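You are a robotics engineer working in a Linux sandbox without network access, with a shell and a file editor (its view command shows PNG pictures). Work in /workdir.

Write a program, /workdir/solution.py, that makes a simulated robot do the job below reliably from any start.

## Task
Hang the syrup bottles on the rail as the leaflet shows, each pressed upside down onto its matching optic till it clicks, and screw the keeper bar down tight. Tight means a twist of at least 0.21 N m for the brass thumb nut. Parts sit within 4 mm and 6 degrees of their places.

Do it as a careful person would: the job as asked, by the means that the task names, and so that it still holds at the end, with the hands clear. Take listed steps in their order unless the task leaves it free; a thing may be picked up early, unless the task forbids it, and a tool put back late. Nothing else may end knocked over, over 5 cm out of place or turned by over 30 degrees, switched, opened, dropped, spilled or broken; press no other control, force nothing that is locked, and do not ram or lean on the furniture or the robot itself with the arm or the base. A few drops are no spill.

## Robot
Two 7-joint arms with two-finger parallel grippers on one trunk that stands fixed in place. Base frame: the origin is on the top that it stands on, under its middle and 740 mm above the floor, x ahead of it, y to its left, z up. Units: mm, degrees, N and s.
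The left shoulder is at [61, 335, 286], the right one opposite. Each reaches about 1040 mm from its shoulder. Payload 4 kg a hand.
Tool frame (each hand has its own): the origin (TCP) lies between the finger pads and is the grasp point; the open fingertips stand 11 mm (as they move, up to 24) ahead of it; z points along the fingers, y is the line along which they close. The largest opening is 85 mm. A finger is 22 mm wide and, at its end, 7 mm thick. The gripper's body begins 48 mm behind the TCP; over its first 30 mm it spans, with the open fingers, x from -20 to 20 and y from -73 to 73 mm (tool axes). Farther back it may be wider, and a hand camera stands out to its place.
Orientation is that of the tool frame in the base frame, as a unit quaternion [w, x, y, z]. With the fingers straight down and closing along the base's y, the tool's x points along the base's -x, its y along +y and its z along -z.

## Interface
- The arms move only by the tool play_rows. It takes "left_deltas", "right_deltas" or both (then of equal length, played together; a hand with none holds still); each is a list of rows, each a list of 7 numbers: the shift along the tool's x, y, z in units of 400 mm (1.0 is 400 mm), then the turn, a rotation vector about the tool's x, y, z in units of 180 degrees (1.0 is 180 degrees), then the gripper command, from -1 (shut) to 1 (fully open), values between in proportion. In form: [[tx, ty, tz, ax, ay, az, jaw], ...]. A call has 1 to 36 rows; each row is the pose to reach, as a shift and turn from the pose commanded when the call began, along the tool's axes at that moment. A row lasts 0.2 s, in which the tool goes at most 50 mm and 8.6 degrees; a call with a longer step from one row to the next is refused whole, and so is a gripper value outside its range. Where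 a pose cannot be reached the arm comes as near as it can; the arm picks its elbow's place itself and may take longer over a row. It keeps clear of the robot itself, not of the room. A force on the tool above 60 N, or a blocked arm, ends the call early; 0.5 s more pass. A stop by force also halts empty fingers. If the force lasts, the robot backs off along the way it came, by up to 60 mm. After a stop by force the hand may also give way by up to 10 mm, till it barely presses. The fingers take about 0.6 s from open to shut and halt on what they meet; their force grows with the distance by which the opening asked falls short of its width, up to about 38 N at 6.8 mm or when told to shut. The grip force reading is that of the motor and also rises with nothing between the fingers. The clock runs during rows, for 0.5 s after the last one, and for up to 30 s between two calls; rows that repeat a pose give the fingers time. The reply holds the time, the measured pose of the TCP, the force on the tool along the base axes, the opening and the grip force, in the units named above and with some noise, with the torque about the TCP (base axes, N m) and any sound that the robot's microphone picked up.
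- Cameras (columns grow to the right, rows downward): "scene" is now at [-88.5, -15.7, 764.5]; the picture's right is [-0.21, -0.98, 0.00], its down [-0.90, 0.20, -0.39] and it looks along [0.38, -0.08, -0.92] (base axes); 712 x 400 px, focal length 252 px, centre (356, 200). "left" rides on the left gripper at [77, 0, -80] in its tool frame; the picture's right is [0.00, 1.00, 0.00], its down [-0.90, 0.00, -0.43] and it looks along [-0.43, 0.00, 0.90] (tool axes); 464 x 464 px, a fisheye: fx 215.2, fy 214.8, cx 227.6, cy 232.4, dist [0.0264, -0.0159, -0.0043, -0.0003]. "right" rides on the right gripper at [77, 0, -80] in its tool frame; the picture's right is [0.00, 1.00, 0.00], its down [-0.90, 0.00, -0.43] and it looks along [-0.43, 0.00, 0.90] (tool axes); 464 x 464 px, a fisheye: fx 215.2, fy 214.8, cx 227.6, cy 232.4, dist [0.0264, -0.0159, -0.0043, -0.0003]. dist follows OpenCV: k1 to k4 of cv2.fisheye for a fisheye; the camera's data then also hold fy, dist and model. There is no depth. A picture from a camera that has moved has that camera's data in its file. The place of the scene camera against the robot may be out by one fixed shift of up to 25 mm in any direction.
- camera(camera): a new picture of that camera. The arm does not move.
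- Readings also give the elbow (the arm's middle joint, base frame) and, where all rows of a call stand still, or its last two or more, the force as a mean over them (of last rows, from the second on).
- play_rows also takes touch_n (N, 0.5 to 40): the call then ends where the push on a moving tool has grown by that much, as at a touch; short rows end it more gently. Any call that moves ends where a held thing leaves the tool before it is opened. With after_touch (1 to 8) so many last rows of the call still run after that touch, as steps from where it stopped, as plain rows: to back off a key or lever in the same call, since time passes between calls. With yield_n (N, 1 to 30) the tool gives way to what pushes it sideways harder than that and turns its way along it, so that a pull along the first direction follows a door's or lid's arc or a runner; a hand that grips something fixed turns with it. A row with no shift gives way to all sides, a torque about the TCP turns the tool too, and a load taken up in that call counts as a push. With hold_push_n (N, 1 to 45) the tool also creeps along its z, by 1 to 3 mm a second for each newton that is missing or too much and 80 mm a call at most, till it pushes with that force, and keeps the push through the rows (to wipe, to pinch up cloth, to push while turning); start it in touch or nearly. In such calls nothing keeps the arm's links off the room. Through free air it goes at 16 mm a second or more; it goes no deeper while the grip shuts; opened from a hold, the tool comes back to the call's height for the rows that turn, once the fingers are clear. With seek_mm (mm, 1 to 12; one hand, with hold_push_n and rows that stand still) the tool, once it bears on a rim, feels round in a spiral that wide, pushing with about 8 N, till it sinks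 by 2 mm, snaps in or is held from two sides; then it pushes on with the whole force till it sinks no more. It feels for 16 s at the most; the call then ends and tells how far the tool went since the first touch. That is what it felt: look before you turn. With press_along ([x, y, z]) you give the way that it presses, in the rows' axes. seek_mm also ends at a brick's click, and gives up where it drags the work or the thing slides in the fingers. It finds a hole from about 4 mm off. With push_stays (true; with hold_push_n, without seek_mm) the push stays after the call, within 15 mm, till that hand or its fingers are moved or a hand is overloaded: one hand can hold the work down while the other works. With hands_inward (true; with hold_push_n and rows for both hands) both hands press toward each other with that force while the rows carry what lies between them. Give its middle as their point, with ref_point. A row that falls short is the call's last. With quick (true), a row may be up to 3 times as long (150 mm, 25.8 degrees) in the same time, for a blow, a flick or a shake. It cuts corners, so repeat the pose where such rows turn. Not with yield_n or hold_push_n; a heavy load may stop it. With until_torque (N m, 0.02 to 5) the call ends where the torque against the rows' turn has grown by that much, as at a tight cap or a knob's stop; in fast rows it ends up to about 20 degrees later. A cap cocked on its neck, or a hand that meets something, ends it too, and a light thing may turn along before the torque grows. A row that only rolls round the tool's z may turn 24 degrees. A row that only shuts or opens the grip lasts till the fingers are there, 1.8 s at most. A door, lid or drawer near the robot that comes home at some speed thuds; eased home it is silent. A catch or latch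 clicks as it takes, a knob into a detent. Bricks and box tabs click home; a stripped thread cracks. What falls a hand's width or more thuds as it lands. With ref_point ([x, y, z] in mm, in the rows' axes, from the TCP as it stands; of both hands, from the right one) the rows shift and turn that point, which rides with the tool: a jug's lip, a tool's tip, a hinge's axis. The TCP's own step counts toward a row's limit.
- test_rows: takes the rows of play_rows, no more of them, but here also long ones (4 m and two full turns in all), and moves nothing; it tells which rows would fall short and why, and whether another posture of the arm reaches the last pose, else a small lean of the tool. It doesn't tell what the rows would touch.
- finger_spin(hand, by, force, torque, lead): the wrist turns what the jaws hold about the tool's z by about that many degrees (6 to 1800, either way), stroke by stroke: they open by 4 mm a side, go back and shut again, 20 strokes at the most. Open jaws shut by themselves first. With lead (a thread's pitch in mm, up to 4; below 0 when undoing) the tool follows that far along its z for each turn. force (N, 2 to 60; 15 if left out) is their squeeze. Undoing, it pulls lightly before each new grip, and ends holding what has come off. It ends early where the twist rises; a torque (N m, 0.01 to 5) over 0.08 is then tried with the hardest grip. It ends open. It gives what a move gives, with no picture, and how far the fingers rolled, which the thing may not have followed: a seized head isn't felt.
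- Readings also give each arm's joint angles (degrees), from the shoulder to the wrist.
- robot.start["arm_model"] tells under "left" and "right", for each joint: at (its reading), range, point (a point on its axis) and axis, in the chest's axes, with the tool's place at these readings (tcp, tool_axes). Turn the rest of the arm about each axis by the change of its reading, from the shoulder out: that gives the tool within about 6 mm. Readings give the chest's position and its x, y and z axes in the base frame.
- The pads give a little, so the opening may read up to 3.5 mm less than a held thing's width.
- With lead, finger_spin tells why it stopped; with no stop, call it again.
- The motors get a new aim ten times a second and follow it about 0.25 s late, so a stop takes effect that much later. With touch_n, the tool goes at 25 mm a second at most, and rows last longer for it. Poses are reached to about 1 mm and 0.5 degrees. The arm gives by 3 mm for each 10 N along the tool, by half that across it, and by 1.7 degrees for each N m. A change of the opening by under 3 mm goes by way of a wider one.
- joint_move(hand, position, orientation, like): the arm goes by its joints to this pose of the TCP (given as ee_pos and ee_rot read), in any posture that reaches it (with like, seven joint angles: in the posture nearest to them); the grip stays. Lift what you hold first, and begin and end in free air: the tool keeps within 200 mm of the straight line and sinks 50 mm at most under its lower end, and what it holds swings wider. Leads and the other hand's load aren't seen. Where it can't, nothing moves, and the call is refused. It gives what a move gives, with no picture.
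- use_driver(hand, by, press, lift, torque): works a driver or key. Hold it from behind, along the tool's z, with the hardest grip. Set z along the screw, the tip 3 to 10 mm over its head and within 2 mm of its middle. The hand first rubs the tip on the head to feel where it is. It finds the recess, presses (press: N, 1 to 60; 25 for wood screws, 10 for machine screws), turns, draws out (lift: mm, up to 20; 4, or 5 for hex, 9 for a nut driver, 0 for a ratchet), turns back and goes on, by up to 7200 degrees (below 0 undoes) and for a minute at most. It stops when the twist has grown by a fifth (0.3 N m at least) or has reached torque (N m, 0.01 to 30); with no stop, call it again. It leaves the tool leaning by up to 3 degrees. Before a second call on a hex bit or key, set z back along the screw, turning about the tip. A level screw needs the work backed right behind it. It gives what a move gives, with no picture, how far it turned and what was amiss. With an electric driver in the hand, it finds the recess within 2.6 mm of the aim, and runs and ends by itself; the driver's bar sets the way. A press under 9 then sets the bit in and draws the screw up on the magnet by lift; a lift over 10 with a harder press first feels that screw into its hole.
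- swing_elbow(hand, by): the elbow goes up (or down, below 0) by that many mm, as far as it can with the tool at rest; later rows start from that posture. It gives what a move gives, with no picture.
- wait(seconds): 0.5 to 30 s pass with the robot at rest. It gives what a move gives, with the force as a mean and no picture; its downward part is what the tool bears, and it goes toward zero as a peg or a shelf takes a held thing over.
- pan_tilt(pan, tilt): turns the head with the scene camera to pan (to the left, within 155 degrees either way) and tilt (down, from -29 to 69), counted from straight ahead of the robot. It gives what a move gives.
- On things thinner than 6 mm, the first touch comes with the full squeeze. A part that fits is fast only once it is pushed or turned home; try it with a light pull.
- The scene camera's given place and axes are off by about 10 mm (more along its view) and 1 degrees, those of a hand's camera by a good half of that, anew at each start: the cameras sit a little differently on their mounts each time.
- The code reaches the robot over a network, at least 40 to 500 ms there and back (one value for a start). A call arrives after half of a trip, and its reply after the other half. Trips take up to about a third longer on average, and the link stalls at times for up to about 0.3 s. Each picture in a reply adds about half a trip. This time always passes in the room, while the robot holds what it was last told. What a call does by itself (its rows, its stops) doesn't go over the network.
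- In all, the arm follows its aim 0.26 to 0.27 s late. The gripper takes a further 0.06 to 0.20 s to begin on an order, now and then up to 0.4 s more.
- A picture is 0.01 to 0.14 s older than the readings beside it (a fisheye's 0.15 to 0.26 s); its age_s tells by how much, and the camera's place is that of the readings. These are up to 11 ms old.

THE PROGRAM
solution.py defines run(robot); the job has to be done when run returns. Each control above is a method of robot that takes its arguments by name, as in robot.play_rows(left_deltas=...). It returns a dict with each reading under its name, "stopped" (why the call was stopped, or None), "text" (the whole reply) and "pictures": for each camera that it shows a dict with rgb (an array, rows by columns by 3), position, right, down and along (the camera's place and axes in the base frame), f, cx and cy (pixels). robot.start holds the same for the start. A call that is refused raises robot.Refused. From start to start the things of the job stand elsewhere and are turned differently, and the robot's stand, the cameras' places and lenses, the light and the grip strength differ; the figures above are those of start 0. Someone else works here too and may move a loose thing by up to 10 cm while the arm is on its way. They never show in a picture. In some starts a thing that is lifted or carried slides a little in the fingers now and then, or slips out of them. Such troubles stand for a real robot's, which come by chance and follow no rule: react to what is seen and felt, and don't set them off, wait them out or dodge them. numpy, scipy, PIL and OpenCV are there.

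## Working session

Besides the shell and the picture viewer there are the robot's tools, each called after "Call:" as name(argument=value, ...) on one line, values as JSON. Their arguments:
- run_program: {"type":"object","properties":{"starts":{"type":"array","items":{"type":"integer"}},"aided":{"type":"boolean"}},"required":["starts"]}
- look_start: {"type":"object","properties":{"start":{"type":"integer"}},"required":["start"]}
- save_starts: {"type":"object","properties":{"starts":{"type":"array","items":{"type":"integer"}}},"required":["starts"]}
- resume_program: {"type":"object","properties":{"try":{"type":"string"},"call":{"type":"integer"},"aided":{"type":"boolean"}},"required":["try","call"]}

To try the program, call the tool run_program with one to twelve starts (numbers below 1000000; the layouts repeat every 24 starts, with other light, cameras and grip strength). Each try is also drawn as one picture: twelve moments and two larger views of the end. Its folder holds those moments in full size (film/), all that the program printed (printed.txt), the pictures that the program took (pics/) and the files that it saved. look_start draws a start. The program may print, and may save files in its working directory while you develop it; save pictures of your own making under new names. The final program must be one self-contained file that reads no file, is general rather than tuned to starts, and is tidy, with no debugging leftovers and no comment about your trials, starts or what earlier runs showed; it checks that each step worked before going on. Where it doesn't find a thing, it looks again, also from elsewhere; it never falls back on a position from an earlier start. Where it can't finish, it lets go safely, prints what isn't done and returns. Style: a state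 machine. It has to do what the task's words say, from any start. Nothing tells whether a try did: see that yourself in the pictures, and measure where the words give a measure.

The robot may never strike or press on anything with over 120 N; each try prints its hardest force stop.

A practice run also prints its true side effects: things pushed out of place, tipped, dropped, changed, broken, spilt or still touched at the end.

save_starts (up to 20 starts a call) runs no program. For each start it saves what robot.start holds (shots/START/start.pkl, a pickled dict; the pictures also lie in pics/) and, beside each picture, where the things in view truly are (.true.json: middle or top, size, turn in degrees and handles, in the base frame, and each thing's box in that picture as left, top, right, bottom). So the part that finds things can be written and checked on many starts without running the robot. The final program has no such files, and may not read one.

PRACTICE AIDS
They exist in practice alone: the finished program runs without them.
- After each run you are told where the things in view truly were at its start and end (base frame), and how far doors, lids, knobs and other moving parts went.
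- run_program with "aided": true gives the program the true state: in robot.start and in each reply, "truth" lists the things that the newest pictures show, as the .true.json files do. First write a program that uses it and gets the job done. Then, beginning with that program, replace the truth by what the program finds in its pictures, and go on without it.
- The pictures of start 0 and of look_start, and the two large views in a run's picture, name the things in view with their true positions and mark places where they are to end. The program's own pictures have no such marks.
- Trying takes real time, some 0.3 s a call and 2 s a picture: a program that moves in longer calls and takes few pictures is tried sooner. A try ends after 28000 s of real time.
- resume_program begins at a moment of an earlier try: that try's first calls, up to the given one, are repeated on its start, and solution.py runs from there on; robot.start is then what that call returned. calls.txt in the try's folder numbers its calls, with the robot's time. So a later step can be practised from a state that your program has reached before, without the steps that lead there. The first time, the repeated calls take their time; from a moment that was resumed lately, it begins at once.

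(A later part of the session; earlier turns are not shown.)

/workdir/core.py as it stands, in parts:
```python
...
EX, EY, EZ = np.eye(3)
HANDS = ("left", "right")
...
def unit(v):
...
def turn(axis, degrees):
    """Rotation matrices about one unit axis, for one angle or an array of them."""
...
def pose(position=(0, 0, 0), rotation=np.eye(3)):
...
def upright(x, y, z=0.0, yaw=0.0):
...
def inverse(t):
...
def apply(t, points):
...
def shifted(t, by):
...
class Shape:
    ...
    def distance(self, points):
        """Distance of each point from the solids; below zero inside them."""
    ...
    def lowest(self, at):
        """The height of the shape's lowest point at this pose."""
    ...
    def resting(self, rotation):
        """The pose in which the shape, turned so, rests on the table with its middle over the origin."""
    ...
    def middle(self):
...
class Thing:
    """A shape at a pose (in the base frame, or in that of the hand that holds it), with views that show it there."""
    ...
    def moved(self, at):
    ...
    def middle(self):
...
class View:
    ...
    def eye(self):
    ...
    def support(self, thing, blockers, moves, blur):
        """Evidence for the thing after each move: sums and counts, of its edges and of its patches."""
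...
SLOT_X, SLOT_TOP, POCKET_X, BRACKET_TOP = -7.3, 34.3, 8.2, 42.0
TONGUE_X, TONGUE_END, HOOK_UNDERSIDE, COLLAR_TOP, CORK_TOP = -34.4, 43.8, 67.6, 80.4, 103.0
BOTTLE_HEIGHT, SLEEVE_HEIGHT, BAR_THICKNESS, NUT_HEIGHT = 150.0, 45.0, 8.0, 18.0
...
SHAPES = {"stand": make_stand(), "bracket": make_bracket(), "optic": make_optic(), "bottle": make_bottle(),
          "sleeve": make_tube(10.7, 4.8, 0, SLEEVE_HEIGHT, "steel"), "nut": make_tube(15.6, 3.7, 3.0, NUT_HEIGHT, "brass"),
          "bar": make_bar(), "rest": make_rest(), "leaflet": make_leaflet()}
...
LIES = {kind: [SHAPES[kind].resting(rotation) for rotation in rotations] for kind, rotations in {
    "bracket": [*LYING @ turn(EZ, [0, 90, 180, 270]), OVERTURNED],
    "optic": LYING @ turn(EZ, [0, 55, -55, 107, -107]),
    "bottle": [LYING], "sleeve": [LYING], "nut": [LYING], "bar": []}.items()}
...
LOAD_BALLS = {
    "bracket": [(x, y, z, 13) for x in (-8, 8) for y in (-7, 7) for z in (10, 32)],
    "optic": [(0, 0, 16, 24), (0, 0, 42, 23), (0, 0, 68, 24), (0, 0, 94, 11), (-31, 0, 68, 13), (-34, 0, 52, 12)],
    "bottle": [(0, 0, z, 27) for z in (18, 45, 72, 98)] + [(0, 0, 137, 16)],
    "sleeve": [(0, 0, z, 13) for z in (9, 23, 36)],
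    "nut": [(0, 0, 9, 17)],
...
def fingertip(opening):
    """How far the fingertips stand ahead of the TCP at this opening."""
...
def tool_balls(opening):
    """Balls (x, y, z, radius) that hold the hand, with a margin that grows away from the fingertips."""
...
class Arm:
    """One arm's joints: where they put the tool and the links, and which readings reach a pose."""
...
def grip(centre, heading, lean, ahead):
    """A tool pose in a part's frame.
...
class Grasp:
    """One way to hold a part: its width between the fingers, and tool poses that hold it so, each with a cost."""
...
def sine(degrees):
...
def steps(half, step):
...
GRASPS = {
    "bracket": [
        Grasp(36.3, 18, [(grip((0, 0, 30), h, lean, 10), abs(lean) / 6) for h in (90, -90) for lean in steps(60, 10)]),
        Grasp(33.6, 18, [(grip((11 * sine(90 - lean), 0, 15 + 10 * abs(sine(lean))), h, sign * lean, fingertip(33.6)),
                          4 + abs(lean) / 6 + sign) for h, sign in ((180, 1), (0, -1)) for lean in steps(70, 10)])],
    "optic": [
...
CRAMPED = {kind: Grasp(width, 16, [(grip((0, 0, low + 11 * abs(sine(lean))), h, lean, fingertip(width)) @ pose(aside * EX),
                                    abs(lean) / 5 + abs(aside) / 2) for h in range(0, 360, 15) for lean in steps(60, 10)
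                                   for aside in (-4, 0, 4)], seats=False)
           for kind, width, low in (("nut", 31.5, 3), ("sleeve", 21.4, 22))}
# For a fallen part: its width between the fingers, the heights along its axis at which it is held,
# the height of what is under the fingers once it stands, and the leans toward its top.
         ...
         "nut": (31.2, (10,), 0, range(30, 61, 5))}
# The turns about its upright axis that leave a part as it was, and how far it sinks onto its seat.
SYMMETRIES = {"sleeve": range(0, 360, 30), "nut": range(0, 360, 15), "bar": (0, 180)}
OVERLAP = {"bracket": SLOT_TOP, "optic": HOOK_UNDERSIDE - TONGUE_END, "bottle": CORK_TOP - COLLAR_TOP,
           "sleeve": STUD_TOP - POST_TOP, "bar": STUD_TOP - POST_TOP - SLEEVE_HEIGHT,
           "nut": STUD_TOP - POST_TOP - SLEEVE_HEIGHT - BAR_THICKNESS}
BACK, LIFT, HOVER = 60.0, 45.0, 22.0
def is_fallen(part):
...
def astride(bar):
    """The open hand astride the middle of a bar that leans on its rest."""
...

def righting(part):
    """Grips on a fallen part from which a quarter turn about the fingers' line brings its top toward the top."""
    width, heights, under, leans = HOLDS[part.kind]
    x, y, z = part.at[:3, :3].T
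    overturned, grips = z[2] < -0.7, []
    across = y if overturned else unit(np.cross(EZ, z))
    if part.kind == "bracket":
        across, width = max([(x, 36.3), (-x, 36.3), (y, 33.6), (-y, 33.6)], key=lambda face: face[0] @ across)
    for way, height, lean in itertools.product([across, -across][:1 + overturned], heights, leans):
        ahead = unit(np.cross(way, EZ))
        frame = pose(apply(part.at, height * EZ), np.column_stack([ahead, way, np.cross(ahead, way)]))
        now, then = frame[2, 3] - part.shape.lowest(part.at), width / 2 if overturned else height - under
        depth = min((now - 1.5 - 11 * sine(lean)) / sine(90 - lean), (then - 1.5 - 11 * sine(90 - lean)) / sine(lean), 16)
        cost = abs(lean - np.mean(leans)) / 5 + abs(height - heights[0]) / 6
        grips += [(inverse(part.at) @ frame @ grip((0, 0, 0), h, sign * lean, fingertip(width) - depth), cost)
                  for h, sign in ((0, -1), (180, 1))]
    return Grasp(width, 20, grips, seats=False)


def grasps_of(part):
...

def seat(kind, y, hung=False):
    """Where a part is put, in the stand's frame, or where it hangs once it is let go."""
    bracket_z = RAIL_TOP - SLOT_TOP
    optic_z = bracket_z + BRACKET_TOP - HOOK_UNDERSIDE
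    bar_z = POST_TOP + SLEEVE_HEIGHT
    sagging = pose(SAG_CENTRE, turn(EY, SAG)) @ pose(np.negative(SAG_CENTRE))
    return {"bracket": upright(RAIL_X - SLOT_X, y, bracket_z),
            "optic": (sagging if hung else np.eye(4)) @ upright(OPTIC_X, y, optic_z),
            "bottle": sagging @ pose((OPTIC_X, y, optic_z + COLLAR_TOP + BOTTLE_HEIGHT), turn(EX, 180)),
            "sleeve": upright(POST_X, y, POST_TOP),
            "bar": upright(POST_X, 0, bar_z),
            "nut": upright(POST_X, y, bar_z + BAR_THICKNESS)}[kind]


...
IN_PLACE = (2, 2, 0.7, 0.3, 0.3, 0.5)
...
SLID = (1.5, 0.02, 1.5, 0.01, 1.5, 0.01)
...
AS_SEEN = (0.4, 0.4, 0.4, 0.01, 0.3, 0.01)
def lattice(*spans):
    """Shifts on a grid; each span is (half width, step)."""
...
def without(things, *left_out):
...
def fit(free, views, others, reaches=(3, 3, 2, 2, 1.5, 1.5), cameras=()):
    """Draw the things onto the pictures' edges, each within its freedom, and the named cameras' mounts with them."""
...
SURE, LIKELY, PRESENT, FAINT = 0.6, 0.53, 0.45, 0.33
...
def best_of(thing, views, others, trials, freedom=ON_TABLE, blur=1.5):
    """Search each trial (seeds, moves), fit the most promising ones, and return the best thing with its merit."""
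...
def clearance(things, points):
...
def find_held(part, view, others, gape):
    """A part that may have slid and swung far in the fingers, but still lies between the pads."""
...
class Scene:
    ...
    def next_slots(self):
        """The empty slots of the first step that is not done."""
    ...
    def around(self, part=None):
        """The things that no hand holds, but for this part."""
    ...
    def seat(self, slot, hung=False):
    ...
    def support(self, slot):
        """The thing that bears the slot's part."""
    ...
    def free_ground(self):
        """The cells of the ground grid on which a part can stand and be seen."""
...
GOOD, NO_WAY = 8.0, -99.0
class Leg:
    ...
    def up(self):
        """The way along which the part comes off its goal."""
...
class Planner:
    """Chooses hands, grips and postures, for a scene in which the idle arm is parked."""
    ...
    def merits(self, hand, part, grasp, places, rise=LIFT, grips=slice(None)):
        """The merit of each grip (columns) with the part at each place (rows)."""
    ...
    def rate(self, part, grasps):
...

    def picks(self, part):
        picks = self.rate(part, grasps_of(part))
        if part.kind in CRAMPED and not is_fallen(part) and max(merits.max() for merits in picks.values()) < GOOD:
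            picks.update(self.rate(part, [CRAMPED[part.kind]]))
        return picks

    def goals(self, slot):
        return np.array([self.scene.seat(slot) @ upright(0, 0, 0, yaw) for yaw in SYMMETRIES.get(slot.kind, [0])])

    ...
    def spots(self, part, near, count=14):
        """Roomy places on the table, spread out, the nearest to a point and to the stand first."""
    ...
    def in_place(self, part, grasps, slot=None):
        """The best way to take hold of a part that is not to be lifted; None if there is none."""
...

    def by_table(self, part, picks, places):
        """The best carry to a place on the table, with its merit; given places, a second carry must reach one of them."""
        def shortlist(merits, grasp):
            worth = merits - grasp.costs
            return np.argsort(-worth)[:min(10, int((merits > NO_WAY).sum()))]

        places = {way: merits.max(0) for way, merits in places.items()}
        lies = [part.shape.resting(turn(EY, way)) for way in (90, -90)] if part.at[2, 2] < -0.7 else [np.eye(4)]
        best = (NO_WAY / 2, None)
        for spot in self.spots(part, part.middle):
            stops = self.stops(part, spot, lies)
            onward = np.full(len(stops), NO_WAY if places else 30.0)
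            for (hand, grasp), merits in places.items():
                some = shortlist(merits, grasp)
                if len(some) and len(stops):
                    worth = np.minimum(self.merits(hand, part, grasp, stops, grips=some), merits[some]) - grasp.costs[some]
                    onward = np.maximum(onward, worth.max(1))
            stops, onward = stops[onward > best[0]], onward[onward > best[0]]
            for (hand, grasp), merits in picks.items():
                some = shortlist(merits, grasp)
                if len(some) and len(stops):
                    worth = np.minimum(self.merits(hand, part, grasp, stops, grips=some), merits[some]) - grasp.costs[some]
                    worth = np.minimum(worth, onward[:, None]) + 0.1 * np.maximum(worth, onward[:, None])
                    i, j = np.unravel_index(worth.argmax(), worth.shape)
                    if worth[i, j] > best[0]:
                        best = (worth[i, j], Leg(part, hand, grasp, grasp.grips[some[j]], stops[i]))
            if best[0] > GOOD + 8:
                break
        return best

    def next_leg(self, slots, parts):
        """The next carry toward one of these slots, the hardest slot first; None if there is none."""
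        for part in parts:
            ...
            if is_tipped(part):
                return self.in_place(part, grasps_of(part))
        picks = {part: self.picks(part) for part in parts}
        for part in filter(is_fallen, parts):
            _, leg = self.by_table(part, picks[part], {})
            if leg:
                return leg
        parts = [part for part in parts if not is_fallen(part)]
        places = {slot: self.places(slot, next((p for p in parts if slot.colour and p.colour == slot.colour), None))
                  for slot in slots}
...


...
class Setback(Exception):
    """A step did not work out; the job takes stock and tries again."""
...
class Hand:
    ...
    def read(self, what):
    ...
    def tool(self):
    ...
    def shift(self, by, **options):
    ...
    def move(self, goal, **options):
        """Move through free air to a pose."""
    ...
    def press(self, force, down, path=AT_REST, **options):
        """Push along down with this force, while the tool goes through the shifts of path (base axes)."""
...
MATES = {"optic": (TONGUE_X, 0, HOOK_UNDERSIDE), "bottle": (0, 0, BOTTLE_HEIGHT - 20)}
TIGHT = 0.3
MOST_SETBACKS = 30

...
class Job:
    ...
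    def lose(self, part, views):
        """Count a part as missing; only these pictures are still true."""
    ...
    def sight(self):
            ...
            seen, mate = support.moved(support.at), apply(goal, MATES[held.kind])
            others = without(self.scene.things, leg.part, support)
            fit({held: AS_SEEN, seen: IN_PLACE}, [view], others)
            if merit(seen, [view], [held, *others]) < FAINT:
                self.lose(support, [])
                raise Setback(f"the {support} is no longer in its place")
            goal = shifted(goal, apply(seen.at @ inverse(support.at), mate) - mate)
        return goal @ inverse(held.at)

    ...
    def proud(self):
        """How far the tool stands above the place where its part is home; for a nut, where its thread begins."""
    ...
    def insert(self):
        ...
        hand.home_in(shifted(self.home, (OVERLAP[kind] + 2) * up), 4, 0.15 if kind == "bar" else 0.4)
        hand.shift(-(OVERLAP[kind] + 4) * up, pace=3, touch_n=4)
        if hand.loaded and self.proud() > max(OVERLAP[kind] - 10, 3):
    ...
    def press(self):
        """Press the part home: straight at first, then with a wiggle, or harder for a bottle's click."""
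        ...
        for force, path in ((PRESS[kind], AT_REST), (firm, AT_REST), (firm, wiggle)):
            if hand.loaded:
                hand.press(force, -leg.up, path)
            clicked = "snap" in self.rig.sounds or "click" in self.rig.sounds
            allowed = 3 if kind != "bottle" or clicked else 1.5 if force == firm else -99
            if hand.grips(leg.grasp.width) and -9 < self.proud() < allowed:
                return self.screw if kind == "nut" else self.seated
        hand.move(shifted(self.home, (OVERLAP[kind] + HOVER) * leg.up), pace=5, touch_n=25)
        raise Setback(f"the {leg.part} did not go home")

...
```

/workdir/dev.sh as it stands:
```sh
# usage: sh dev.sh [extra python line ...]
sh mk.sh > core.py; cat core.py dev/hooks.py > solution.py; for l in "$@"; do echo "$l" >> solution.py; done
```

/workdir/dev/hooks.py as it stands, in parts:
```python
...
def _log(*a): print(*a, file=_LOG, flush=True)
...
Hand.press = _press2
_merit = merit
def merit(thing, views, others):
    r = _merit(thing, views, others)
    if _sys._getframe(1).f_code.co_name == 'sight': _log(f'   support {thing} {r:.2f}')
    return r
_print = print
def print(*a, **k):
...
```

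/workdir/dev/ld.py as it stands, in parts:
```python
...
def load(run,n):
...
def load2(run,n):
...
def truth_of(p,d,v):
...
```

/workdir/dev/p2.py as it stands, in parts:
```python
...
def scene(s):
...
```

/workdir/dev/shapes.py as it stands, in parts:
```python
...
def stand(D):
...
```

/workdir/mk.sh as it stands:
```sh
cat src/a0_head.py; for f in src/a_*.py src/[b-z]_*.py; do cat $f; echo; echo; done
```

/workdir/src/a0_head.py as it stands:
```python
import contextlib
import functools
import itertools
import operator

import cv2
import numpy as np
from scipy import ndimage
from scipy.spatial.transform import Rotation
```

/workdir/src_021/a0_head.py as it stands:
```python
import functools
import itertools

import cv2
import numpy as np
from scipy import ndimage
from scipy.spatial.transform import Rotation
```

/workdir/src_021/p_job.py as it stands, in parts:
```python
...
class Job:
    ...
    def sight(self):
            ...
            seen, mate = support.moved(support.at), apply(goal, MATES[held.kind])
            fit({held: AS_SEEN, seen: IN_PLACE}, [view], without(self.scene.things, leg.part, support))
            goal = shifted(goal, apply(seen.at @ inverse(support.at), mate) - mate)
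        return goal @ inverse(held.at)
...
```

View /workdir/v/a.png

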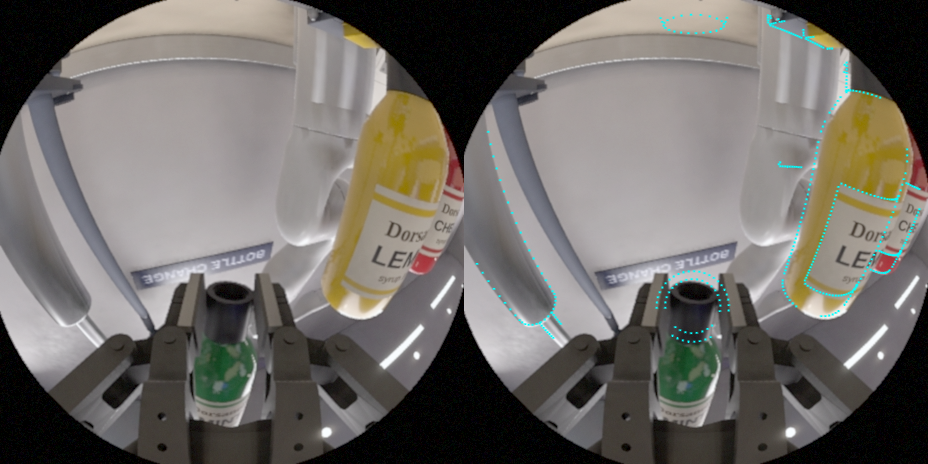

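```bash
cd /workdir; export OMP_NUM_THREADS=1 OPENBLAS_NUM_THREADS=1; cat > dev/u2.py <<'EOF'
from dev.ld import *
v,T,p,d=load2('021_start71',532); O=without(T,p); t0=time.process_time()
t=truth_of(p,d,v); print('true centre in tool',apply(inverse(v.tool),t['centre']),'was',p.middle,p.at[:3,2], 'gape',d['gape'],'up in tool',v.tool[2,:3])
g,m=find_held(p,v,O,d['gape']); print(m,g.middle,g.at[:3,2],'mouth',apply(g.at,(0,0,150)))
c=apply(inverse(v.tool),t['centre'])
for a in (15,20,25,30,35):
    R=turn(EY,a)@p.at[:3,:3]; at=pose(c*[1,0,1]-R@[0,0,76],R)
    h,m=best_of(p,[v],O,[([at],lattice((3,1),(0,1),(3,1)))],SLID); print(a,'%.2f'%m,h.middle,'mouth',apply(h.at,(0,0,150)),(v.tool@h.at)[2,2])
EOF
python -m dev.u2;  ./lg 021_start71 495 540 200
```

```text
true centre in tool [-76.55  -8.96   8.66] was [ 8.87 -0.    2.47] [ 0.99  0.   -0.15] gape 28.2 up in tool [-0.98 -0.01  0.19]
0.5088116234117518 [-39.56   0.    36.05] [ 0.78  0.   -0.62] mouth [18.38  0.   -9.99]
15 0.23 [-79.72  -0.    11.09] mouth [-11.77  -0.   -18.21] -0.9766466656299903
20 0.42 [-74.84  -0.     8.  ] mouth [ -9.86  -0.   -27.42] -0.9528027122985949
25 0.38 [-78.2  -0.    8.3] mouth [-16.99  -0.   -33.28] -0.9187254890839694
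30 0.35 [-79.77   0.     4.62] mouth [-21.41   0.   -40.88] -0.8908726029587631
35 0.35 [-79.44  -0.     9.03] mouth [-26.04  -0.   -42.2 ] -0.8396979362494708
 #496 {touch_n: 4} pos [210.2 -236.8 184.2] F [1. -0.1 -1.2] w 49.2 | 9 : TOUCH |
 #497 {push: 15} pos [211.2 -236.3 181.9] F [4. 1.6 12.] w 49.2  heard: snap
 proud 0.0 off [2.6 1.6] tool [-0.5 0.5 -3.]
 #501 pic left ([207.0, -240.0, 175.0], 94.0, 4, [98.0, 251.0])
 seated 0.61
read_label #501 t=1192
 #510 pic right ([187.0, 73.0, 75.0], -77.0, 180, [0.0, 150.0])
 follow_part green bottle 0.66 change [-1.8 -3.4 0. 0. -0. 0.]
 label green bottle -79.2 0.96
 #514 pic right ([187.0, 73.0, 75.0], -77.0, 180, [0.0, 150.0])
 follow_part green bottle 0.68 change [-2.8 4.3 0. -0. -0. -0.]
 label green bottle -76.6 1.16
approach #514 t=1230 green bottle left green bottle [-0.6 3.5] z [-9.2 -3.4 1.9]
 #521 pic left ([187.0, 73.0, 75.0], -77.0, 180, [0.0, 150.0])
 follow_part green bottle 0.56 change [6.4 -1.5 -0. -0. 0. -0.]
 label green bottle -90.7 0.00
 find_part green bottle 0.46 [176.1 76.8 76.]
 #523 {touch_n: 5} pos [192.8 71.8 67.2] F [0.3 -0.2 -0.2] w 73.3 
carry #525 t=1260
 refused joint_move joint_move was refused: it found no way there; nothing moved
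 #532 pic left ([214.0, -141.0, 305.0], 97.0, 25, [223.0, 387.0])
PRINT Trouble: the fingers no longer hold the green bottle.
recover #532 t=1278
PRINT The green bottle has left the fingers.
 #533 {} pos [210.3 -150.7 228.6] F [-0.6 0.2 0.2] w 72.8  heard: thud
 #534 {touch_n: 8} pos [266.2 -129.4 216.9] F [-0.6 -0.5 0.5] w 72.8 
search #534 t=1283
 #540 pic left
 label green bottle -90.0 0.00
 find_part green bottle 0.39 [352. -133.4 76.]
```

```bash
cd /workdir; cat > /tmp/e3.py <<'EOF'
from dev.ed import *
sub('p_job', '''            others = without(self.scene.things, leg.part, support)
            fit({held: AS_SEEN, seen: IN_PLACE}, [view], others)
            if merit(seen, [view], [held, *others]) < FAINT:
                self.lose(support, [])
                raise Setback(f"the {support} is no longer in its place")
''', '''            fit({held: AS_SEEN, seen: IN_PLACE}, [view], without(self.scene.things, leg.part, support))
''')
sub('p_job', 'hand.shift(-(OVERLAP[kind] + 4) * up, pace=3, touch_n=4)', 'hand.shift(-(OVERLAP[kind] + TOO_DEEP + 5) * up, pace=3, touch_n=4)')
sub('p_job', '''            if hand.loaded:
                hand.press(force, -leg.up, path)
''', '''            if not hand.loaded or self.proud() < -TOO_DEEP:
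                break
            hand.press(force, -leg.up, path)
''')
sub('p_job', '-9 < self.proud() < allowed', '-TOO_DEEP < self.proud() < allowed')
sub('p_job', '''        hand.move(shifted(self.home, (OVERLAP[kind] + HOVER) * leg.up), pace=5, touch_n=25)
''', '''        if kind in MATES and hand.loaded and self.proud() < -TOO_DEEP:
            self.lose(self.scene.support(leg.slot), [])
        hand.shift((OVERLAP[kind] + HOVER - self.proud()) * leg.up, pace=5, touch_n=25)
''')
sub('p_job', 'TIGHT = 0.3\n', 'TOO_DEEP, TIGHT = 9.0, 0.3\n')
sub('dev/hooks.py', '''_merit = merit
def merit(thing, views, others):
    r = _merit(thing, views, others)
    if _sys._getframe(1).f_code.co_name == 'sight': _log(f'   support {thing} {r:.2f}')
    return r
''', '')
EOF
python -c "exec(open('/tmp/e3.py').read())"; sh mk.sh > core.py; python dev/lint.py core.py; cat dev/fake.py | head -80; cat dev/p1.py | head -30
```

```text
undefined set()
unused []
long lines 23 max 130
from core import *
import pickle
class Fake:
    class Refused(Exception): pass
    def __init__(s,n):
        s.start=pickle.load(open(f'/workdir/shots/{n}/start.pkl','rb')); s.now=dict(s.start); s.arms={h:Arm(h,s.start) for h in HANDS}; s.calls=0
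    def set(s,h,q):
        t=s.arms[h].forward(q)[0][0]; s.now=dict(s.now); s.calls+=1
        s.now[h+'_joint angles']=list(q); s.now[h+'_ee_pos']=list(t[:3,3]); s.now[h+'_ee_rot']=list(np.roll(Rotation.from_matrix(t[:3,:3]).as_quat(),1)); s.now['stopped']=None
        return s.now
    def joint_move(s,hand,position,orientation,like): return s.set(hand,np.array(like))
    def wait(s,seconds): return s.now
    def camera(s,camera): return s.start
from core import *
import pickle,time,sys
from tru import truth
np.set_printoptions(suppress=True,precision=0,linewidth=160)
ST=pickle.load(open('dev/stands.pkl','rb')); ST[12]=np.array([177,-208,0])
def world(s):
    T=[]
    for t in truth(s):
        k=t['name'].split()[-1]; x,y,z=t['centre']; yaw=t['yaw']-90; col=t['name'].split()[0]
        if k=='leaflet': continue
        if k=='optic': at=upright(x,y,0,yaw)@upright(9,0)
        elif k=='bottle': at=upright(x,y,0,yaw+180)
        elif k=='bar': at=upright(x,y,z-4,yaw)
        else: at=upright(x,y,0,yaw)
        T.append(Thing(k,SHAPES[k],at,col))
    return T
PARK={'left':np.array([-45,5,0,85,0,90,0.]),'right':np.array([-50,5,0,85,0,90,0.])}
def balls(arm,q):
    tool,l=arm.links(q); tb=tool_balls(85)
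    col=[(*arm.shoulder[:2],z,56) for z in (30,90,150,210)]
    return np.vstack([np.column_stack([l[0],arm.LINK_RADII]),np.column_stack([apply(tool[0],tb[:,:3]),tb[:,3]]),col])
if __name__=='__main__':
  for s in map(int,sys.argv[1:]):
    d=pickle.load(open(f'shots/{s}/start.pkl','rb')); A={h:Arm(h,d) for h in HANDS}
    stand=Thing('stand',SHAPES['stand'],upright(ST[s][0],ST[s][1],0,ST[s][2])); T=world(s); t0=time.time(); line=[]
    for kind in ('bracket','optic','bottle','sleeve','bar','nut'):
        H=HANDLING[kind]; parts=[t for t in T if t.kind==kind]
        ys={'bracket':[88,0,-88],'sleeve':[155,-155],'nut':[155,-155],'bar':[0]}.get(kind) or [{'green':88,'yellow':0,'red':-88}[t.colour] for t in parts]
        if kind in('bracket','sleeve','nut'): parts.sort(key=lambda t:-t.at[1,3])
        def ends(h,t,at,rise,back):
```

```bash
cd /workdir; export OMP_NUM_THREADS=1 OPENBLAS_NUM_THREADS=1; cat > dev/p3.py <<'EOF'
# fallen parts: can the planner right them?
from dev.p2 import *
def desc(leg):
    z=leg.goal[:3,2]; return f"{leg.hand[0].upper()}{'*' if leg.slot else '~'}{z[2]:+.0f}"
def trial(s,kind,rng):
    d=pickle.load(open(f'shots/{s}/start.pkl','rb')); S=scene(s); P=Planner(S,{h:Arm(h,d) for h in HANDS})
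    while not(S.next_slots[0].kind==kind and len(S.next_slots)==1):
        sl=S.next_slots[0]; sl.part=[p for p in S.loose if (p.kind,p.colour)==(sl.kind,sl.colour)][0]; sl.part.at=S.seat(sl,True)
    part=[p for p in S.loose if p.kind==kind][0]; k=rng.integers(len(LIES[kind]))
    while True:
        xy=apply(S.stand.at,(rng.uniform(-100,270),rng.uniform(-450,450),0))
        part.at=upright(*xy[:2],0,rng.uniform(0,360))@LIES[kind][k]; b=np.array(LOAD_BALLS[kind],float)
        gap=(clearance(S.around(part),apply(part.at,b[:,:3]))-b[:,3]).min()
        if gap>-2 and S.free_ground[int((xy[0]+200)/4),int((xy[1]+900)/4)]: break
    t0=time.process_time(); out=[]; m0=part.middle
    while len(out)<6:
        leg=P.next_leg(S.next_slots,[part])
        if leg is None: out.append('FAIL'); break
        out.append(desc(leg)); part.at=leg.goal
        if leg.slot: break
    print(s,kind,k,apply(inverse(S.stand.at),m0)[:2].round(),'gap %.0f'%gap,' '.join(out),'%.0fs'%(time.process_time()-t0),flush=True)
if __name__=='__main__':
    rng=np.random.default_rng(int(sys.argv[1]))
    for kind in sys.argv[3:]:
        for i in range(int(sys.argv[2])): trial(int(rng.choice([0,1,2,3,5,6,7,8,10,11,15,20])),kind,rng)
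EOF
(timeout 500 python -m dev.p3 1 14 bottle optic > /tmp/a.txt 2>&1 &  timeout 500 python -m dev.p3 2 9 bracket sleeve nut > /tmp/b.txt 2>&1; wait); cat /tmp/a.txt /tmp/b.txt
```

```text
6 bottle 0 [ 252. -320.] gap 98 R~+1 FAIL 3s
7 bottle 0 [ 80. 433.] gap 62 R~+1 FAIL 3s
1 bottle 0 [ 100. -201.] gap 20 R~+1 FAIL 5s
10 bottle 0 [ 239. -414.] gap 181 R~+1 FAIL 3s
15 bottle 0 [ 119. -216.] gap 7 R~+1 FAIL 2s
6 bottle 0 [89. 10.] gap 2 FAIL 0s
0 bottle 0 [-29. 272.] gap 10 R~+1 R*-1 3s
1 bottle 0 [-70. 320.] gap 38 FAIL 0s
15 bottle 0 [  75. -203.] gap -1 R~+1 FAIL 3s
15 bottle 0 [139. 198.] gap 22 L~+1 FAIL 3s
20 bottle 0 [ 257. -315.] gap 108 R~+1 FAIL 2s
3 bottle 0 [ 208. -394.] gap 114 R~+1 FAIL 2s
6 bottle 0 [142. -62.] gap -2 R~+1 FAIL 2s
1 bottle 0 [134. 279.] gap 8 R~+1 FAIL 2s
20 optic 2 [  -5. -384.] gap 55 FAIL 1s
20 optic 3 [ 158. -334.] gap 122 R~+1 R*+1 4s
0 optic 2 [211. 204.] gap 1 R~+1 L*+1 2s
3 optic 2 [  36. -351.] gap 118 L~+1 R*+1 4s
5 optic 1 [260. 247.] gap 43 R~+1 R*+1 4s
10 optic 3 [  85. -381.] gap 160 R~+1 R*+1 3s
7 optic 1 [-45. 418.] gap 79 FAIL 1s
10 optic 1 [ 213. -338.] gap 79 R~+1 R*+1 5s
10 optic 0 [  45. -241.] gap 6 R~+1 R*+1 4s
8 optic 1 [  93. -172.] gap -2 FAIL 1s
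10 optic 4 [-26. 439.] gap 42 L~+1 R~+1 R*+1 8s
11 optic 1 [ 137. -107.] gap 14 L~+1 R*+1 3s
10 optic 2 [-94.  -6.] gap 1 FAIL 1s
11 optic 1 [177. -51.] gap 6 FAIL 1s
15 bracket 1 [ 10. 283.] gap 36 FAIL 0s
5 bracket 3 [153. -98.] gap 15 R~+1 R~+1 R*+1 3s
3 bracket 1 [ 89. 352.] gap 37 FAIL 0s
20 bracket 1 [ -60. -356.] gap 3 FAIL 0s
6 bracket 4 [152. 314.] gap 9 FAIL 0s
6 bracket 2 [ 42. 426.] gap 29 R~+1 R*+1 1s
1 bracket 3 [  51. -273.] gap 58 FAIL 0s
6 bracket 0 [ 123. -349.] gap 7 R~+1 R*+1 2s
15 bracket 4 [130.   4.] gap 48 R~+0 R~+1 R~+1 R*+1 6s
11 sleeve 0 [ 257. -246.] gap 28 R~+1 R*+1 6s
11 sleeve 0 [ 105. -412.] gap 206 FAIL 3s
6 sleeve 0 [ 190. -438.] gap 210 R~+1 R*+1 5s
20 sleeve 0 [-96. 295.] gap 3 R~+1 R*+1 5s
11 sleeve 0 [263. -49.] gap 10 FAIL 2s
0 sleeve 0 [-82. -99.] gap 2 FAIL 3s
11 sleeve 0 [ -97. -317.] gap 56 FAIL 3s
7 sleeve 0 [  6. 369.] gap 134 L~+1 R*+1 6s
3 sleeve 0 [ -76. -284.] gap 66 FAIL 3s
0 nut 0 [147. 363.] gap 159 L~+1 R*+1 4s
2 nut 0 [-80. 429.] gap 85 FAIL 1s
11 nut 0 [ -68. -221.] gap 20 R~+1 R~+1 R*+1 4s
0 nut 0 [ 65. 274.] gap 74 L~+1 R*+1 3s
5 nut 0 [102. 263.] gap 73 R~+1 R*+1 3s
11 nut 0 [124. 421.] gap 221 L~+1 R*+1 3s
20 nut 0 [ -61. -447.] gap -2 FAIL 1s
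11 nut 0 [ -24. -218.] gap 17 FAIL 1s
10 nut 0 [ 203. -344.] gap 197 R~+1 R*+1 2s
```

```bash
cd /workdir; export OMP_NUM_THREADS=1 OPENBLAS_NUM_THREADS=1; cat > /tmp/e4.py <<'EOF'
from dev.ed import *
cut('g_grasp', '# For a fallen part: its width', '# The turns about its upright', '''# For a fallen part: its width between the fingers, the heights along its axis at which it is held, and the leans
# toward its top from which it can be stood up, and from which it can only be moved.
HOLDS = {"bracket": (None, (21,), range(30, 61, 5), steps(45, 15)),
         "optic": (17.0, (94,), range(10, 81, 10), range(0, 61, 10)),
         "bottle": (48.8, (66, 84, 48), (2, 8, 14), steps(30, 15)),
         "sleeve": (21.4, (27, 20), range(30, 61, 5), steps(45, 15)),
         "nut": (31.2, (10,), range(30, 61, 5), steps(45, 15))}
''')
cut('g_grasp', 'def righting(part):', 'def seat(kind', '''def pinches(part):
    """The level lines along which the fingers can close on a fallen part, with its width; across its axis first."""
    x, y, z = part.at[:3, :3].T
    across = y if z[2] < -0.7 else unit(np.cross(EZ, z))
    if part.kind == "bracket":
        faces = [(line * np.sign(line @ across + 1e-9), width) for line, width in ((x, 36.3), (y, 33.6), (z, BRACKET_TOP))]
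        return sorted((face for face in faces if abs(face[0][2]) < 0.7), key=lambda face: -face[0] @ across)
    ends = {"sleeve": [(z, SLEEVE_HEIGHT)], "nut": [(z, NUT_HEIGHT)]}
    return [(across, HOLDS[part.kind][0])] + ends.get(part.kind, [])


def from_above(part, line, width, height, lean, depth=16.0):
    """Two grips on a fallen part that close along a level line, with the fingertips at most depth past its axis."""
    ahead = unit(np.cross(line, EZ))
    frame = pose(apply(part.at, height * EZ), np.column_stack([ahead, line, np.cross(ahead, line)]))
    depth = min(depth, (frame[2, 3] - part.shape.lowest(part.at) - 1.5 - 11 * abs(sine(lean))) / sine(90 - lean))
    return [inverse(part.at) @ frame @ grip((0, 0, 0), h, sign * lean, fingertip(width) - depth)
            for h, sign in ((0, -1), (180, 1))]


def righting(part):
    """Grips on a fallen part from which a quarter turn about the fingers' line brings its top toward the top."""
    (across, width), (_, heights, leans, _) = pinches(part)[0], HOLDS[part.kind]
    overturned, grips = part.at[2, 2] < -0.7, []
    for line, height, lean in itertools.product([across, -across][:1 + overturned], heights, leans):
        under = 16.8 if overturned else height - COLLAR_TOP * (part.kind == "optic")
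        depth = min((under - 1.5 - 11 * sine(90 - lean)) / sine(lean), 16)
        cost = abs(lean - np.mean(leans)) / 5 + abs(height - heights[0]) / 6
        grips += [(tool, cost) for tool in from_above(part, line, width, height, lean, depth)]
    return Grasp(width, 20, grips, seats=False)


def moving(part):
    """Ways to hold a fallen part, so as to lay it down elsewhere."""
    _, heights, _, leans = HOLDS[part.kind]
    return [Grasp(width, 14, [(tool, abs(lean) / 6) for height in ([part.shape.middle[2]] if number else heights)
                              for lean in leans for tool in from_above(part, line, width, height, lean)], seats=False)
            for number, (line, width) in enumerate(pinches(part))]


''')
cut('l_planner', '    def picks(self, part):', '    def goals(self, slot):', '''    def picks(self, part):
        picks = self.rate(part, GRASPS[part.kind])
        if part.kind in CRAMPED and max(merits.max() for merits in picks.values()) < GOOD:
            picks.update(self.rate(part, [CRAMPED[part.kind]]))
        return picks

''')
sub('l_planner', 'def by_table(self, part, picks, places):', 'def by_table(self, part, picks, places, lies=(np.eye(4),)):')
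sub('l_planner', '''        lies = [part.shape.resting(turn(EY, way)) for way in (90, -90)] if part.at[2, 2] < -0.7 else [np.eye(4)]
''', '')
sub('l_planner', '''    def next_leg(self, slots, parts):''', '''    def toward_upright(self, part):
        """The carry that stands a fallen part up, or else brings it to where that can be done; None if there is none."""
        grasp = righting(part)
        lies = [part.shape.resting(turn(EY, way)) for way in (90, -90)] if part.at[2, 2] < -0.7 else [np.eye(4)]
        _, leg = self.by_table(part, self.rate(part, [grasp]), {}, lies)
        if leg:
            return leg
        stops = np.vstack([self.stops(part, spot, lies) for spot in self.spots(part, part.middle)[:4]])
        places = {(hand, grasp): self.merits(hand, part, grasp, stops) for hand in HANDS}
        return self.by_table(part, self.rate(part, moving(part)), places, [part.shape.resting(part.at[:3, :3])])[1]

    def next_leg(self, slots, parts):''')
sub('l_planner', 'self.in_place(part, grasps_of(part))', 'self.in_place(part, [astride(part)])')
sub('l_planner', '''        picks = {part: self.picks(part) for part in parts}
        for part in filter(is_fallen, parts):
            _, leg = self.by_table(part, picks[part], {})
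            if leg:
                return leg
        parts = [part for part in parts if not is_fallen(part)]
''', '''        for leg in filter(None, map(self.toward_upright, filter(is_fallen, parts))):
            return leg
        parts = [part for part in parts if not is_fallen(part)]
        picks = {part: self.picks(part) for part in parts}
''')
sub('dev/p3.py', "while not(S.next_slots[0].kind==kind and len(S.next_slots)==1):", "while S.next_slots[0].kind!=kind:")
sub('dev/p3.py', "part=[p for p in S.loose if p.kind==kind][0];", "part=rng.choice([p for p in S.loose if p.kind==kind]);")
sub('dev/p3.py', "if leg.slot: break", "if not is_fallen(part): break")
EOF
python -c "exec(open('/tmp/e4.py').read())"; sh mk.sh > core.py; python dev/lint.py core.py
(timeout 500 python -m dev.p3 1 20 bottle optic > /tmp/a.txt 2>&1 &  timeout 500 python -m dev.p3 2 16 bracket sleeve nut > /tmp/b.txt 2>&1; wait); cat /tmp/a.txt /tmp/b.txt | awk '{printf "%-62s", $0; if (NR%2==0) print ""}'
```

```text
undefined set()
unused []
long lines 24 max 130
6 bottle 0 [ 252. -320.] gap 98 R~+1 1s                       2 bottle 0 [ 103. -425.] gap 158 R~+1 0s                      
15 bottle 0 [ 22. 260.] gap -1 R~+1 0s                        1 bottle 0 [168.  37.] gap 13 R~+1 1s                         
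10 bottle 0 [ 239. -414.] gap 181 R~+1 1s                     15 bottle 0 [ 119. -216.] gap 7 R~+1 1s                       
7 bottle 0 [-70. 320.] gap 3 R~+0 R~+1 7s                     15 bottle 0 [  75. -203.] gap -1 R~+1 0s                      
15 bottle 0 [166. 302.] gap 12 L~+0 L~+1 5s                   6 bottle 0 [149. 377.] gap 35 L~+1 1s                         
6 bottle 0 [-22. 298.] gap 14 R~+1 1s                         11 bottle 0 [ 156. -289.] gap 69 R~+1 0s                      
7 bottle 0 [ 101. -273.] gap 62 R~+1 1s                       0 bottle 0 [  -5. -384.] gap 35 R~+0 L~+1 7s                  
20 bottle 0 [ 158. -334.] gap 106 R~+1 0s                     0 bottle 0 [  85. -381.] gap 97 R~+0 L~+1 6s                  
7 bottle 0 [-45. 418.] gap 60 R~+1 1s                         10 bottle 0 [ 213. -338.] gap 53 R~+1 0s                      
10 bottle 0 [ 44. 427.] gap 25 R~+1 0s                        11 bottle 0 [ 248. -269.] gap 37 R~+1 0s                      
10 optic 4 [ 137. -107.] gap 1 L~+1 0s                        5 optic 2 [-94.  -6.] gap 1 FAIL 25s                          
11 optic 2 [  64. -262.] gap 16 FAIL 20s                      10 optic 0 [ 12. 449.] gap 34 R~+1 0s                         
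2 optic 1 [171.  92.] gap 1 FAIL 24s                          8 optic 3 [  -7. -382.] gap 30 R~+1 1s                        
5 optic 2 [-41. 407.] gap 23 R~+1 1s                          11 optic 2 [ -50. -409.] gap 46 R~+1 0s                       
10 optic 3 [ 247. -430.] gap 129 R~+1 1s                      7 optic 1 [ -70. -255.] gap 44 FAIL 23s                       
0 optic 4 [  17. -431.] gap 42 R~+1 1s                        15 optic 0 [-66. 417.] gap 46 FAIL 34s                        
11 optic 4 [  55. -376.] gap -2 R~+1 1s                       1 optic 3 [ -57. -348.] gap 58 R~+1 2s                        
20 optic 3 [ 128. -421.] gap 39 R~+1 1s                       8 optic 3 [106.  -1.] gap 4 L~+1 0s                           
11 optic 2 [ 69. 304.] gap 19 L~+1 0s                         20 optic 1 [ 48. 402.] gap 17 L~+1 0s                         
2 optic 0 [ 264. -448.] gap 21 R~+0 R~+1 19s                  0 optic 0 [ 137. -408.] gap 42 R~+1 2s                        
15 bracket 0 [ 201. -367.] gap 0 R~+0 R~+1 13s                3 bracket 3 [ -30. -400.] gap 38 R~+0 R~+1 17s                
2 bracket 1 [153. -98.] gap 17 R~+1 0s                        7 bracket 1 [ 89. 352.] gap 22 R~+1 0s                        
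20 bracket 4 [ -61. -268.] gap 17 FAIL 22s                    20 bracket 3 [91. 84.] gap 6 L~+0 L~+1 11s                    
2 bracket 2 [127. 296.] gap 8 L~+0 L~+1 19s                   15 bracket 3 [ -63. -415.] gap 95 R~+1 1s                     
7 bracket 1 [119. 239.] gap 17 R~+1 0s                        15 bracket 0 [ -36. -287.] gap 52 R~+1 0s                     
1 bracket 0 [ 208. -361.] gap 42 R~+0 R~+1 7s                 0 bracket 2 [129.   4.] gap 22 R~+1 0s                        
11 bracket 0 [128.   6.] gap 34 R~+1 0s                       7 bracket 1 [155.  50.] gap 24 R~+1 1s                        
11 bracket 2 [ 190. -438.] gap 88 R~+0 R~+1 15s               20 bracket 0 [ 206. -351.] gap 74 R~+1 1s                     
7 sleeve 0 [ -97. -317.] gap 41 R~+0 R~+1 16s                 11 sleeve 0 [237. 416.] gap 151 L~+1 1s                       
10 sleeve 0 [234. 330.] gap 110 R~+1 1s                       3 sleeve 0 [ 65. 274.] gap 65 R~+1 1s                         
11 sleeve 0 [124. 421.] gap 121 L~+1 1s                       5 sleeve 0 [107. 192.] gap 31 L~+1 2s                         
6 sleeve 0 [   7. -355.] gap 8 R~+1 2s                        0 sleeve 0 [ 148. -265.] gap 79 L~+1 2s                       
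2 sleeve 0 [ 203. -344.] gap 113 R~+1 1s                      1 sleeve 0 [ 158. -372.] gap 191 R~+1 3s                      
15 sleeve 0 [132. 174.] gap 43 R~+1 2s                        10 sleeve 0 [255. 189.] gap 21 R~+1 2s                        
5 sleeve 0 [  -1. -216.] gap 13 R~+0 R~+1 22s                 6 sleeve 0 [141. 407.] gap 43 L~+1 1s                         
2 sleeve 0 [151.  -6.] gap 26 R~+1 1s                         2 sleeve 0 [ 226. -349.] gap 107 R~+1 1s                      
2 nut 0 [207. 417.] gap 97 L~+1 1s                            10 nut 0 [169. 367.] gap 196 R~+1 12s                         
3 nut 0 [ -12. -382.] gap 127 R~+1 1s                         8 nut 0 [ 159. -195.] gap 67 R~+0 R~+1 17s                    
2 nut 0 [ 260. -139.] gap 8 R~+1 1s                           15 nut 0 [  -2. -439.] gap 162 R~+1 1s                        
2 nut 0 [ -37. -312.] gap 52 R~+0 R~+1 13s                    3 nut 0 [266. 417.] gap 35 L~+1 1s                            
5 nut 0 [122. -58.] gap 20 R~+1 3s                            1 nut 0 [ -44. -410.] gap 101 R~+1 0s                         
2 nut 0 [144. 389.] gap 70 R~+1 0s                            11 nut 0 [-19. 396.] gap 140 R~+0 L~+1 15s                    
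11 nut 0 [  -5. -307.] gap 107 R~+0 R~+1 13s                  15 nut 0 [  55. -209.] gap 7 R~+1 1s                          
7 nut 0 [ 173. -288.] gap 139 L~+1 0s                         3 nut 0 [ -20. -430.] gap 114 R~+0 R~+1 13s                   
```

```bash
cd /workdir; export OMP_NUM_THREADS=1 OPENBLAS_NUM_THREADS=1; cat > /tmp/e5.py <<'EOF'
from dev.ed import *
cut('g_grasp', '# For a fallen part: its width', '# The turns about its upright', '''# For a fallen part: the heights along its axis at which it is held, and the leans toward its top, to stand it up.
RIGHTING = {"bracket": ((21,), range(30, 61, 5)), "optic": ((94,), range(10, 81, 10)), "bottle": ((66, 84, 48), (2, 8, 14)),
            "sleeve": ((27, 20), range(30, 61, 5)), "nut": ((10,), range(30, 61, 5))}
''')
cut('g_grasp', 'def pinches(part):', 'def from_above', '''def pinches(part):
    """Where the fingers can close on a fallen part: a level line, the width, and the height along its axis."""
    x, y, z = part.at[:3, :3].T
    across = y if z[2] < -0.7 else unit(np.cross(EZ, z))
    faces = [(line * np.copysign(1, line @ across), width, 21) for line, width in ((x, 36.3), (y, 33.6), (z, BRACKET_TOP))]
    return {"bracket": sorted((face for face in faces if abs(face[0][2]) < 0.7), key=lambda face: -face[0] @ across),
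            "optic": [(across, 17.0, 94), (across, 41.4, 31)],
            "bottle": [(across, 48.8, 66), (across, 48.8, 30), (across, 26.2, 136)],
            "sleeve": [(across, 21.4, 22), (z, SLEEVE_HEIGHT, 22)],
            "nut": [(across, 31.2, 10), (z, NUT_HEIGHT, 9)]}[part.kind]


''')
sub('g_grasp', "(across, width), (_, heights, leans, _) = pinches(part)[0], HOLDS[part.kind]", "(across, width, _), (heights, leans) = pinches(part)[0], RIGHTING[part.kind]")
cut('g_grasp', 'def moving(part):', 'def seat(kind', '''def moving(part):
    """Ways to hold a fallen part, so as to lay it down elsewhere."""
    for line, width, height in pinches(part):
        balls = tool_balls(width + 14)
        grips = [(tool, abs(lean) / 6) for lean in steps(50, 10) for tool in from_above(part, line, width, height, lean)
                 if (part.shape.distance(apply(tool, balls[:, :3])) > balls[:, 3] - 2.5).all()]
        if grips:
            yield Grasp(width, 14, grips, seats=False)


''')
sub('l_planner', "self.rate(part, moving(part))", "self.rate(part, list(moving(part)))")
EOF
python -c "exec(open('/tmp/e5.py').read())"; sh mk.sh > core.py; python dev/lint.py core.py
python - <<'EOF'
from core import *
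for k in LIES:
    for lie in LIES[k]:
        p=Thing(k,SHAPES[k],lie); print(k,[(g.width,len(g.grips)) for g in moving(p)], end='; ')
        g=righting(p); b=tool_balls(g.opening); print('righting',len(g.grips),np.round([ (p.shape.distance(apply(t,b[:,:3]))-b[:,3]).min() for t in g.grips[::2]]))
EOF
(timeout 500 python -m dev.p3 3 24 optic > /tmp/a.txt 2>&1 &  timeout 500 python -m dev.p3 4 14 bracket bottle > /tmp/b.txt 2>&1; wait); cat /tmp/a.txt /tmp/b.txt | awk '{printf "%-62s", $0; if (NR%2==0) print ""}'
```

```text
undefined set()
unused []
long lines 26 max 130
bracket [(33.6, 22), (42.0, 22)]; righting 14 [8. 8. 8. 8. 8. 8. 8.]
bracket [(36.3, 22), (42.0, 22)]; righting 14 [7. 7. 7. 7. 7. 7. 7.]
bracket [(33.6, 22), (42.0, 22)]; righting 14 [8. 8. 8. 8. 8. 8. 8.]
bracket [(36.3, 22), (42.0, 22)]; righting 14 [7. 7. 7. 7. 7. 7. 7.]
bracket [(33.6, 22), (36.3, 22)]; righting 28 [8. 8. 8. 8. 8. 8. 8. 8. 8. 8. 8. 8. 8. 8.]
optic [(17.0, 10), (41.4, 20)]; righting 16 [2. 2. 3. 4. 4. 4. 4. 3.]
optic [(17.0, 6), (41.4, 12)]; righting 16 [2. 2. 3. 4. 4. 4. 4. 3.]
optic [(17.0, 6), (41.4, 12)]; righting 16 [2. 2. 3. 4. 4. 4. 4. 3.]
optic [(17.0, 10), (41.4, 16)]; righting 16 [2. 2. 3. 4. 4. 4. 4. 3.]
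optic [(17.0, 10), (41.4, 16)]; righting 16 [2. 2. 3. 4. 4. 4. 4. 3.]
bottle [(48.8, 21), (48.8, 19), (26.2, 19)]; righting 18 [8. 8. 8. 8. 8. 8. 8. 8. 8.]
sleeve [(21.4, 22), (45.0, 22)]; righting 28 [9. 9. 9. 9. 9. 9. 9. 9. 9. 9. 9. 9. 9. 9.]
nut [(31.2, 22), (18.0, 22)]; righting 14 [9. 9. 9. 9. 9. 9. 9.]
11 optic 0 [ 172. -348.] gap 6 R~+0 R~+1 16s                  2 optic 2 [ 158. -187.] gap -1 R~+0 R~+1 21s                  
0 optic 4 [ 167. -253.] gap 6 R~+1 2s                         3 optic 3 [153. 288.] gap 31 L~+1 0s                          
20 optic 1 [-62. 315.] gap 35 R~+1 0s                         15 optic 2 [-33. 222.] gap 1 FAIL 31s                         
3 optic 4 [259. 258.] gap 27 R~+1 1s                          20 optic 0 [-21. 323.] gap 30 R~+1 1s                         
0 optic 2 [214. 419.] gap 33 R~+1 1s                          6 optic 1 [148. 152.] gap 13 R~+0 L~+1 20s                    
3 optic 3 [  83. -337.] gap 53 R~+1 1s                        2 optic 2 [  78. -366.] gap 34 R~+1 0s                        
0 optic 4 [175. 402.] gap 17 L~+0 L~+1 22s                    7 optic 3 [ 116. -356.] gap 55 R~+1 0s                        
20 optic 1 [227. 450.] gap 6 L~+1 1s                          10 optic 2 [ 226. -402.] gap 152 R~+1 1s                      
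0 optic 4 [ 38. 239.] gap 0 R~+1 0s                           11 optic 3 [154.  55.] gap 2 L~+1 0s                          
15 optic 4 [138. -98.] gap 2 L~+1 0s                          10 optic 3 [ 256. -328.] gap 57 R~+1 1s                       
0 optic 0 [ 167. -439.] gap 172 R~+1 1s                       5 optic 2 [ 228. -259.] gap 14 R~+0 R~+1 18s                  
3 optic 0 [ 61. 380.] gap 8 L~+1 1s                           8 optic 0 [-96. 317.] gap 20 R~+0 R~+1 44s                    
10 bracket 4 [ 261. -377.] gap 97 R~+0 R~+1 2s                7 bracket 1 [ 197. -293.] gap 8 R~+1 1s                       
2 bracket 1 [ 244. -290.] gap 49 R~+0 R~+1 14s                15 bracket 3 [84. -6.] gap 2 R~+0 R~+1 11s                    
5 bracket 4 [  76. -255.] gap 24 FAIL 21s                     5 bracket 3 [ -37. -251.] gap 27 R~+0 R~+1 7s                 
1 bracket 0 [ 174. -412.] gap 13 R~+1 0s                      5 bracket 2 [ 203. -202.] gap 5 R~+0 R~+1 6s                  
3 bracket 0 [ 199. -353.] gap 8 R~+0 R~+1 17s                 20 bracket 4 [ 240. -240.] gap 6 R~+0 R~+1 2s                 
0 bracket 1 [159.  24.] gap 10 R~+0 R~+1 11s                  8 bracket 0 [ 139. -117.] gap 1 R~+0 R~+1 12s                 
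15 bracket 2 [ -17. -385.] gap 37 R~+0 R~+1 11s               8 bracket 2 [85. 88.] gap 1 R~+1 0s                           
7 bottle 0 [ -65. -318.] gap 51 R~+1 0s                       2 bottle 0 [ 174. -285.] gap 35 R~+1 0s                       
5 bottle 0 [ 54. 366.] gap 71 L~+1 1s                         6 bottle 0 [ 134. -443.] gap 135 R~+1 0s                      
10 bottle 0 [120.  23.] gap 10 L~+1 0s                        8 bottle 0 [-58. 357.] gap 57 R~+1 1s                         
8 bottle 0 [ 248. -233.] gap 29 R~+1 0s                       10 bottle 0 [ 98. 298.] gap -2 L~+1 0s                        
0 bottle 0 [ 40. 256.] gap 23 R~+1 0s                         5 bottle 0 [ 131. -432.] gap 187 R~+1 0s                      
2 bottle 0 [ 257. -298.] gap 6 R~+1 0s                        6 bottle 0 [ 130. -218.] gap 3 R~+1 0s                        
8 bottle 0 [148. 279.] gap 14 R~+0 L~+1 12s                   10 bottle 0 [ 252. -355.] gap 85 R~+1 0s                      
```

```bash
cd /workdir; ls runs/021_start62 | head -20; head -5 runs/021_start62/calls.txt; tail -3 runs/021_start62/log.txt; grep "^finish\|^survey\|^search" runs/021_start62/log.txt; ls shots; cat runs/021_start62/pics/000_left.json 2>/dev/null | head -c 600
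```

```text
calls.txt
film
film.png
log.txt
pic_10.pkl
pic_106.pkl
pic_115.pkl
pic_124.pkl
pic_130.pkl
pic_14.pkl
pic_140.pkl
pic_148.pkl
pic_151.pkl
pic_161.pkl
pic_170.pkl
pic_179.pkl
pic_182.pkl
pic_195.pkl
pic_20.pkl
pic_200.pkl
1 3.8 s joint_move
2 6.6 s joint_move
3 8.7 s joint_move
4 10.7 s joint_move
5 11.9 s wait
choose #662 t=1980 cpu=246 wall=49:42
finish #662 t=1980 cpu=246 wall=49:42
PRINT Done: the bottles hang, and both nuts are tight.
survey #0 t=0 cpu=1 wall=55:04
search #28 t=49 cpu=20 wall=56:26
finish #662 t=1980 cpu=246 wall=49:42
0
1
10
11
12
13
14
15
16
17
18
19
2
20
21
22
23
3
4
5
6
7
8
9
{"position": [299.7, -2.6, 542.7], "right": [-0.0005, 1.0, -0.0005], "down": [0.9029, 0.0007, 0.4298], "along": [0.4298, -0.0003, -0.9029], "f": 215.2, "cx": 227.6, "cy": 232.4, "fy": 214.8, "dist": [0.0264, -0.0159, -0.0043, -0.0003], "model": "fisheye", "age_s": 0.208}
```

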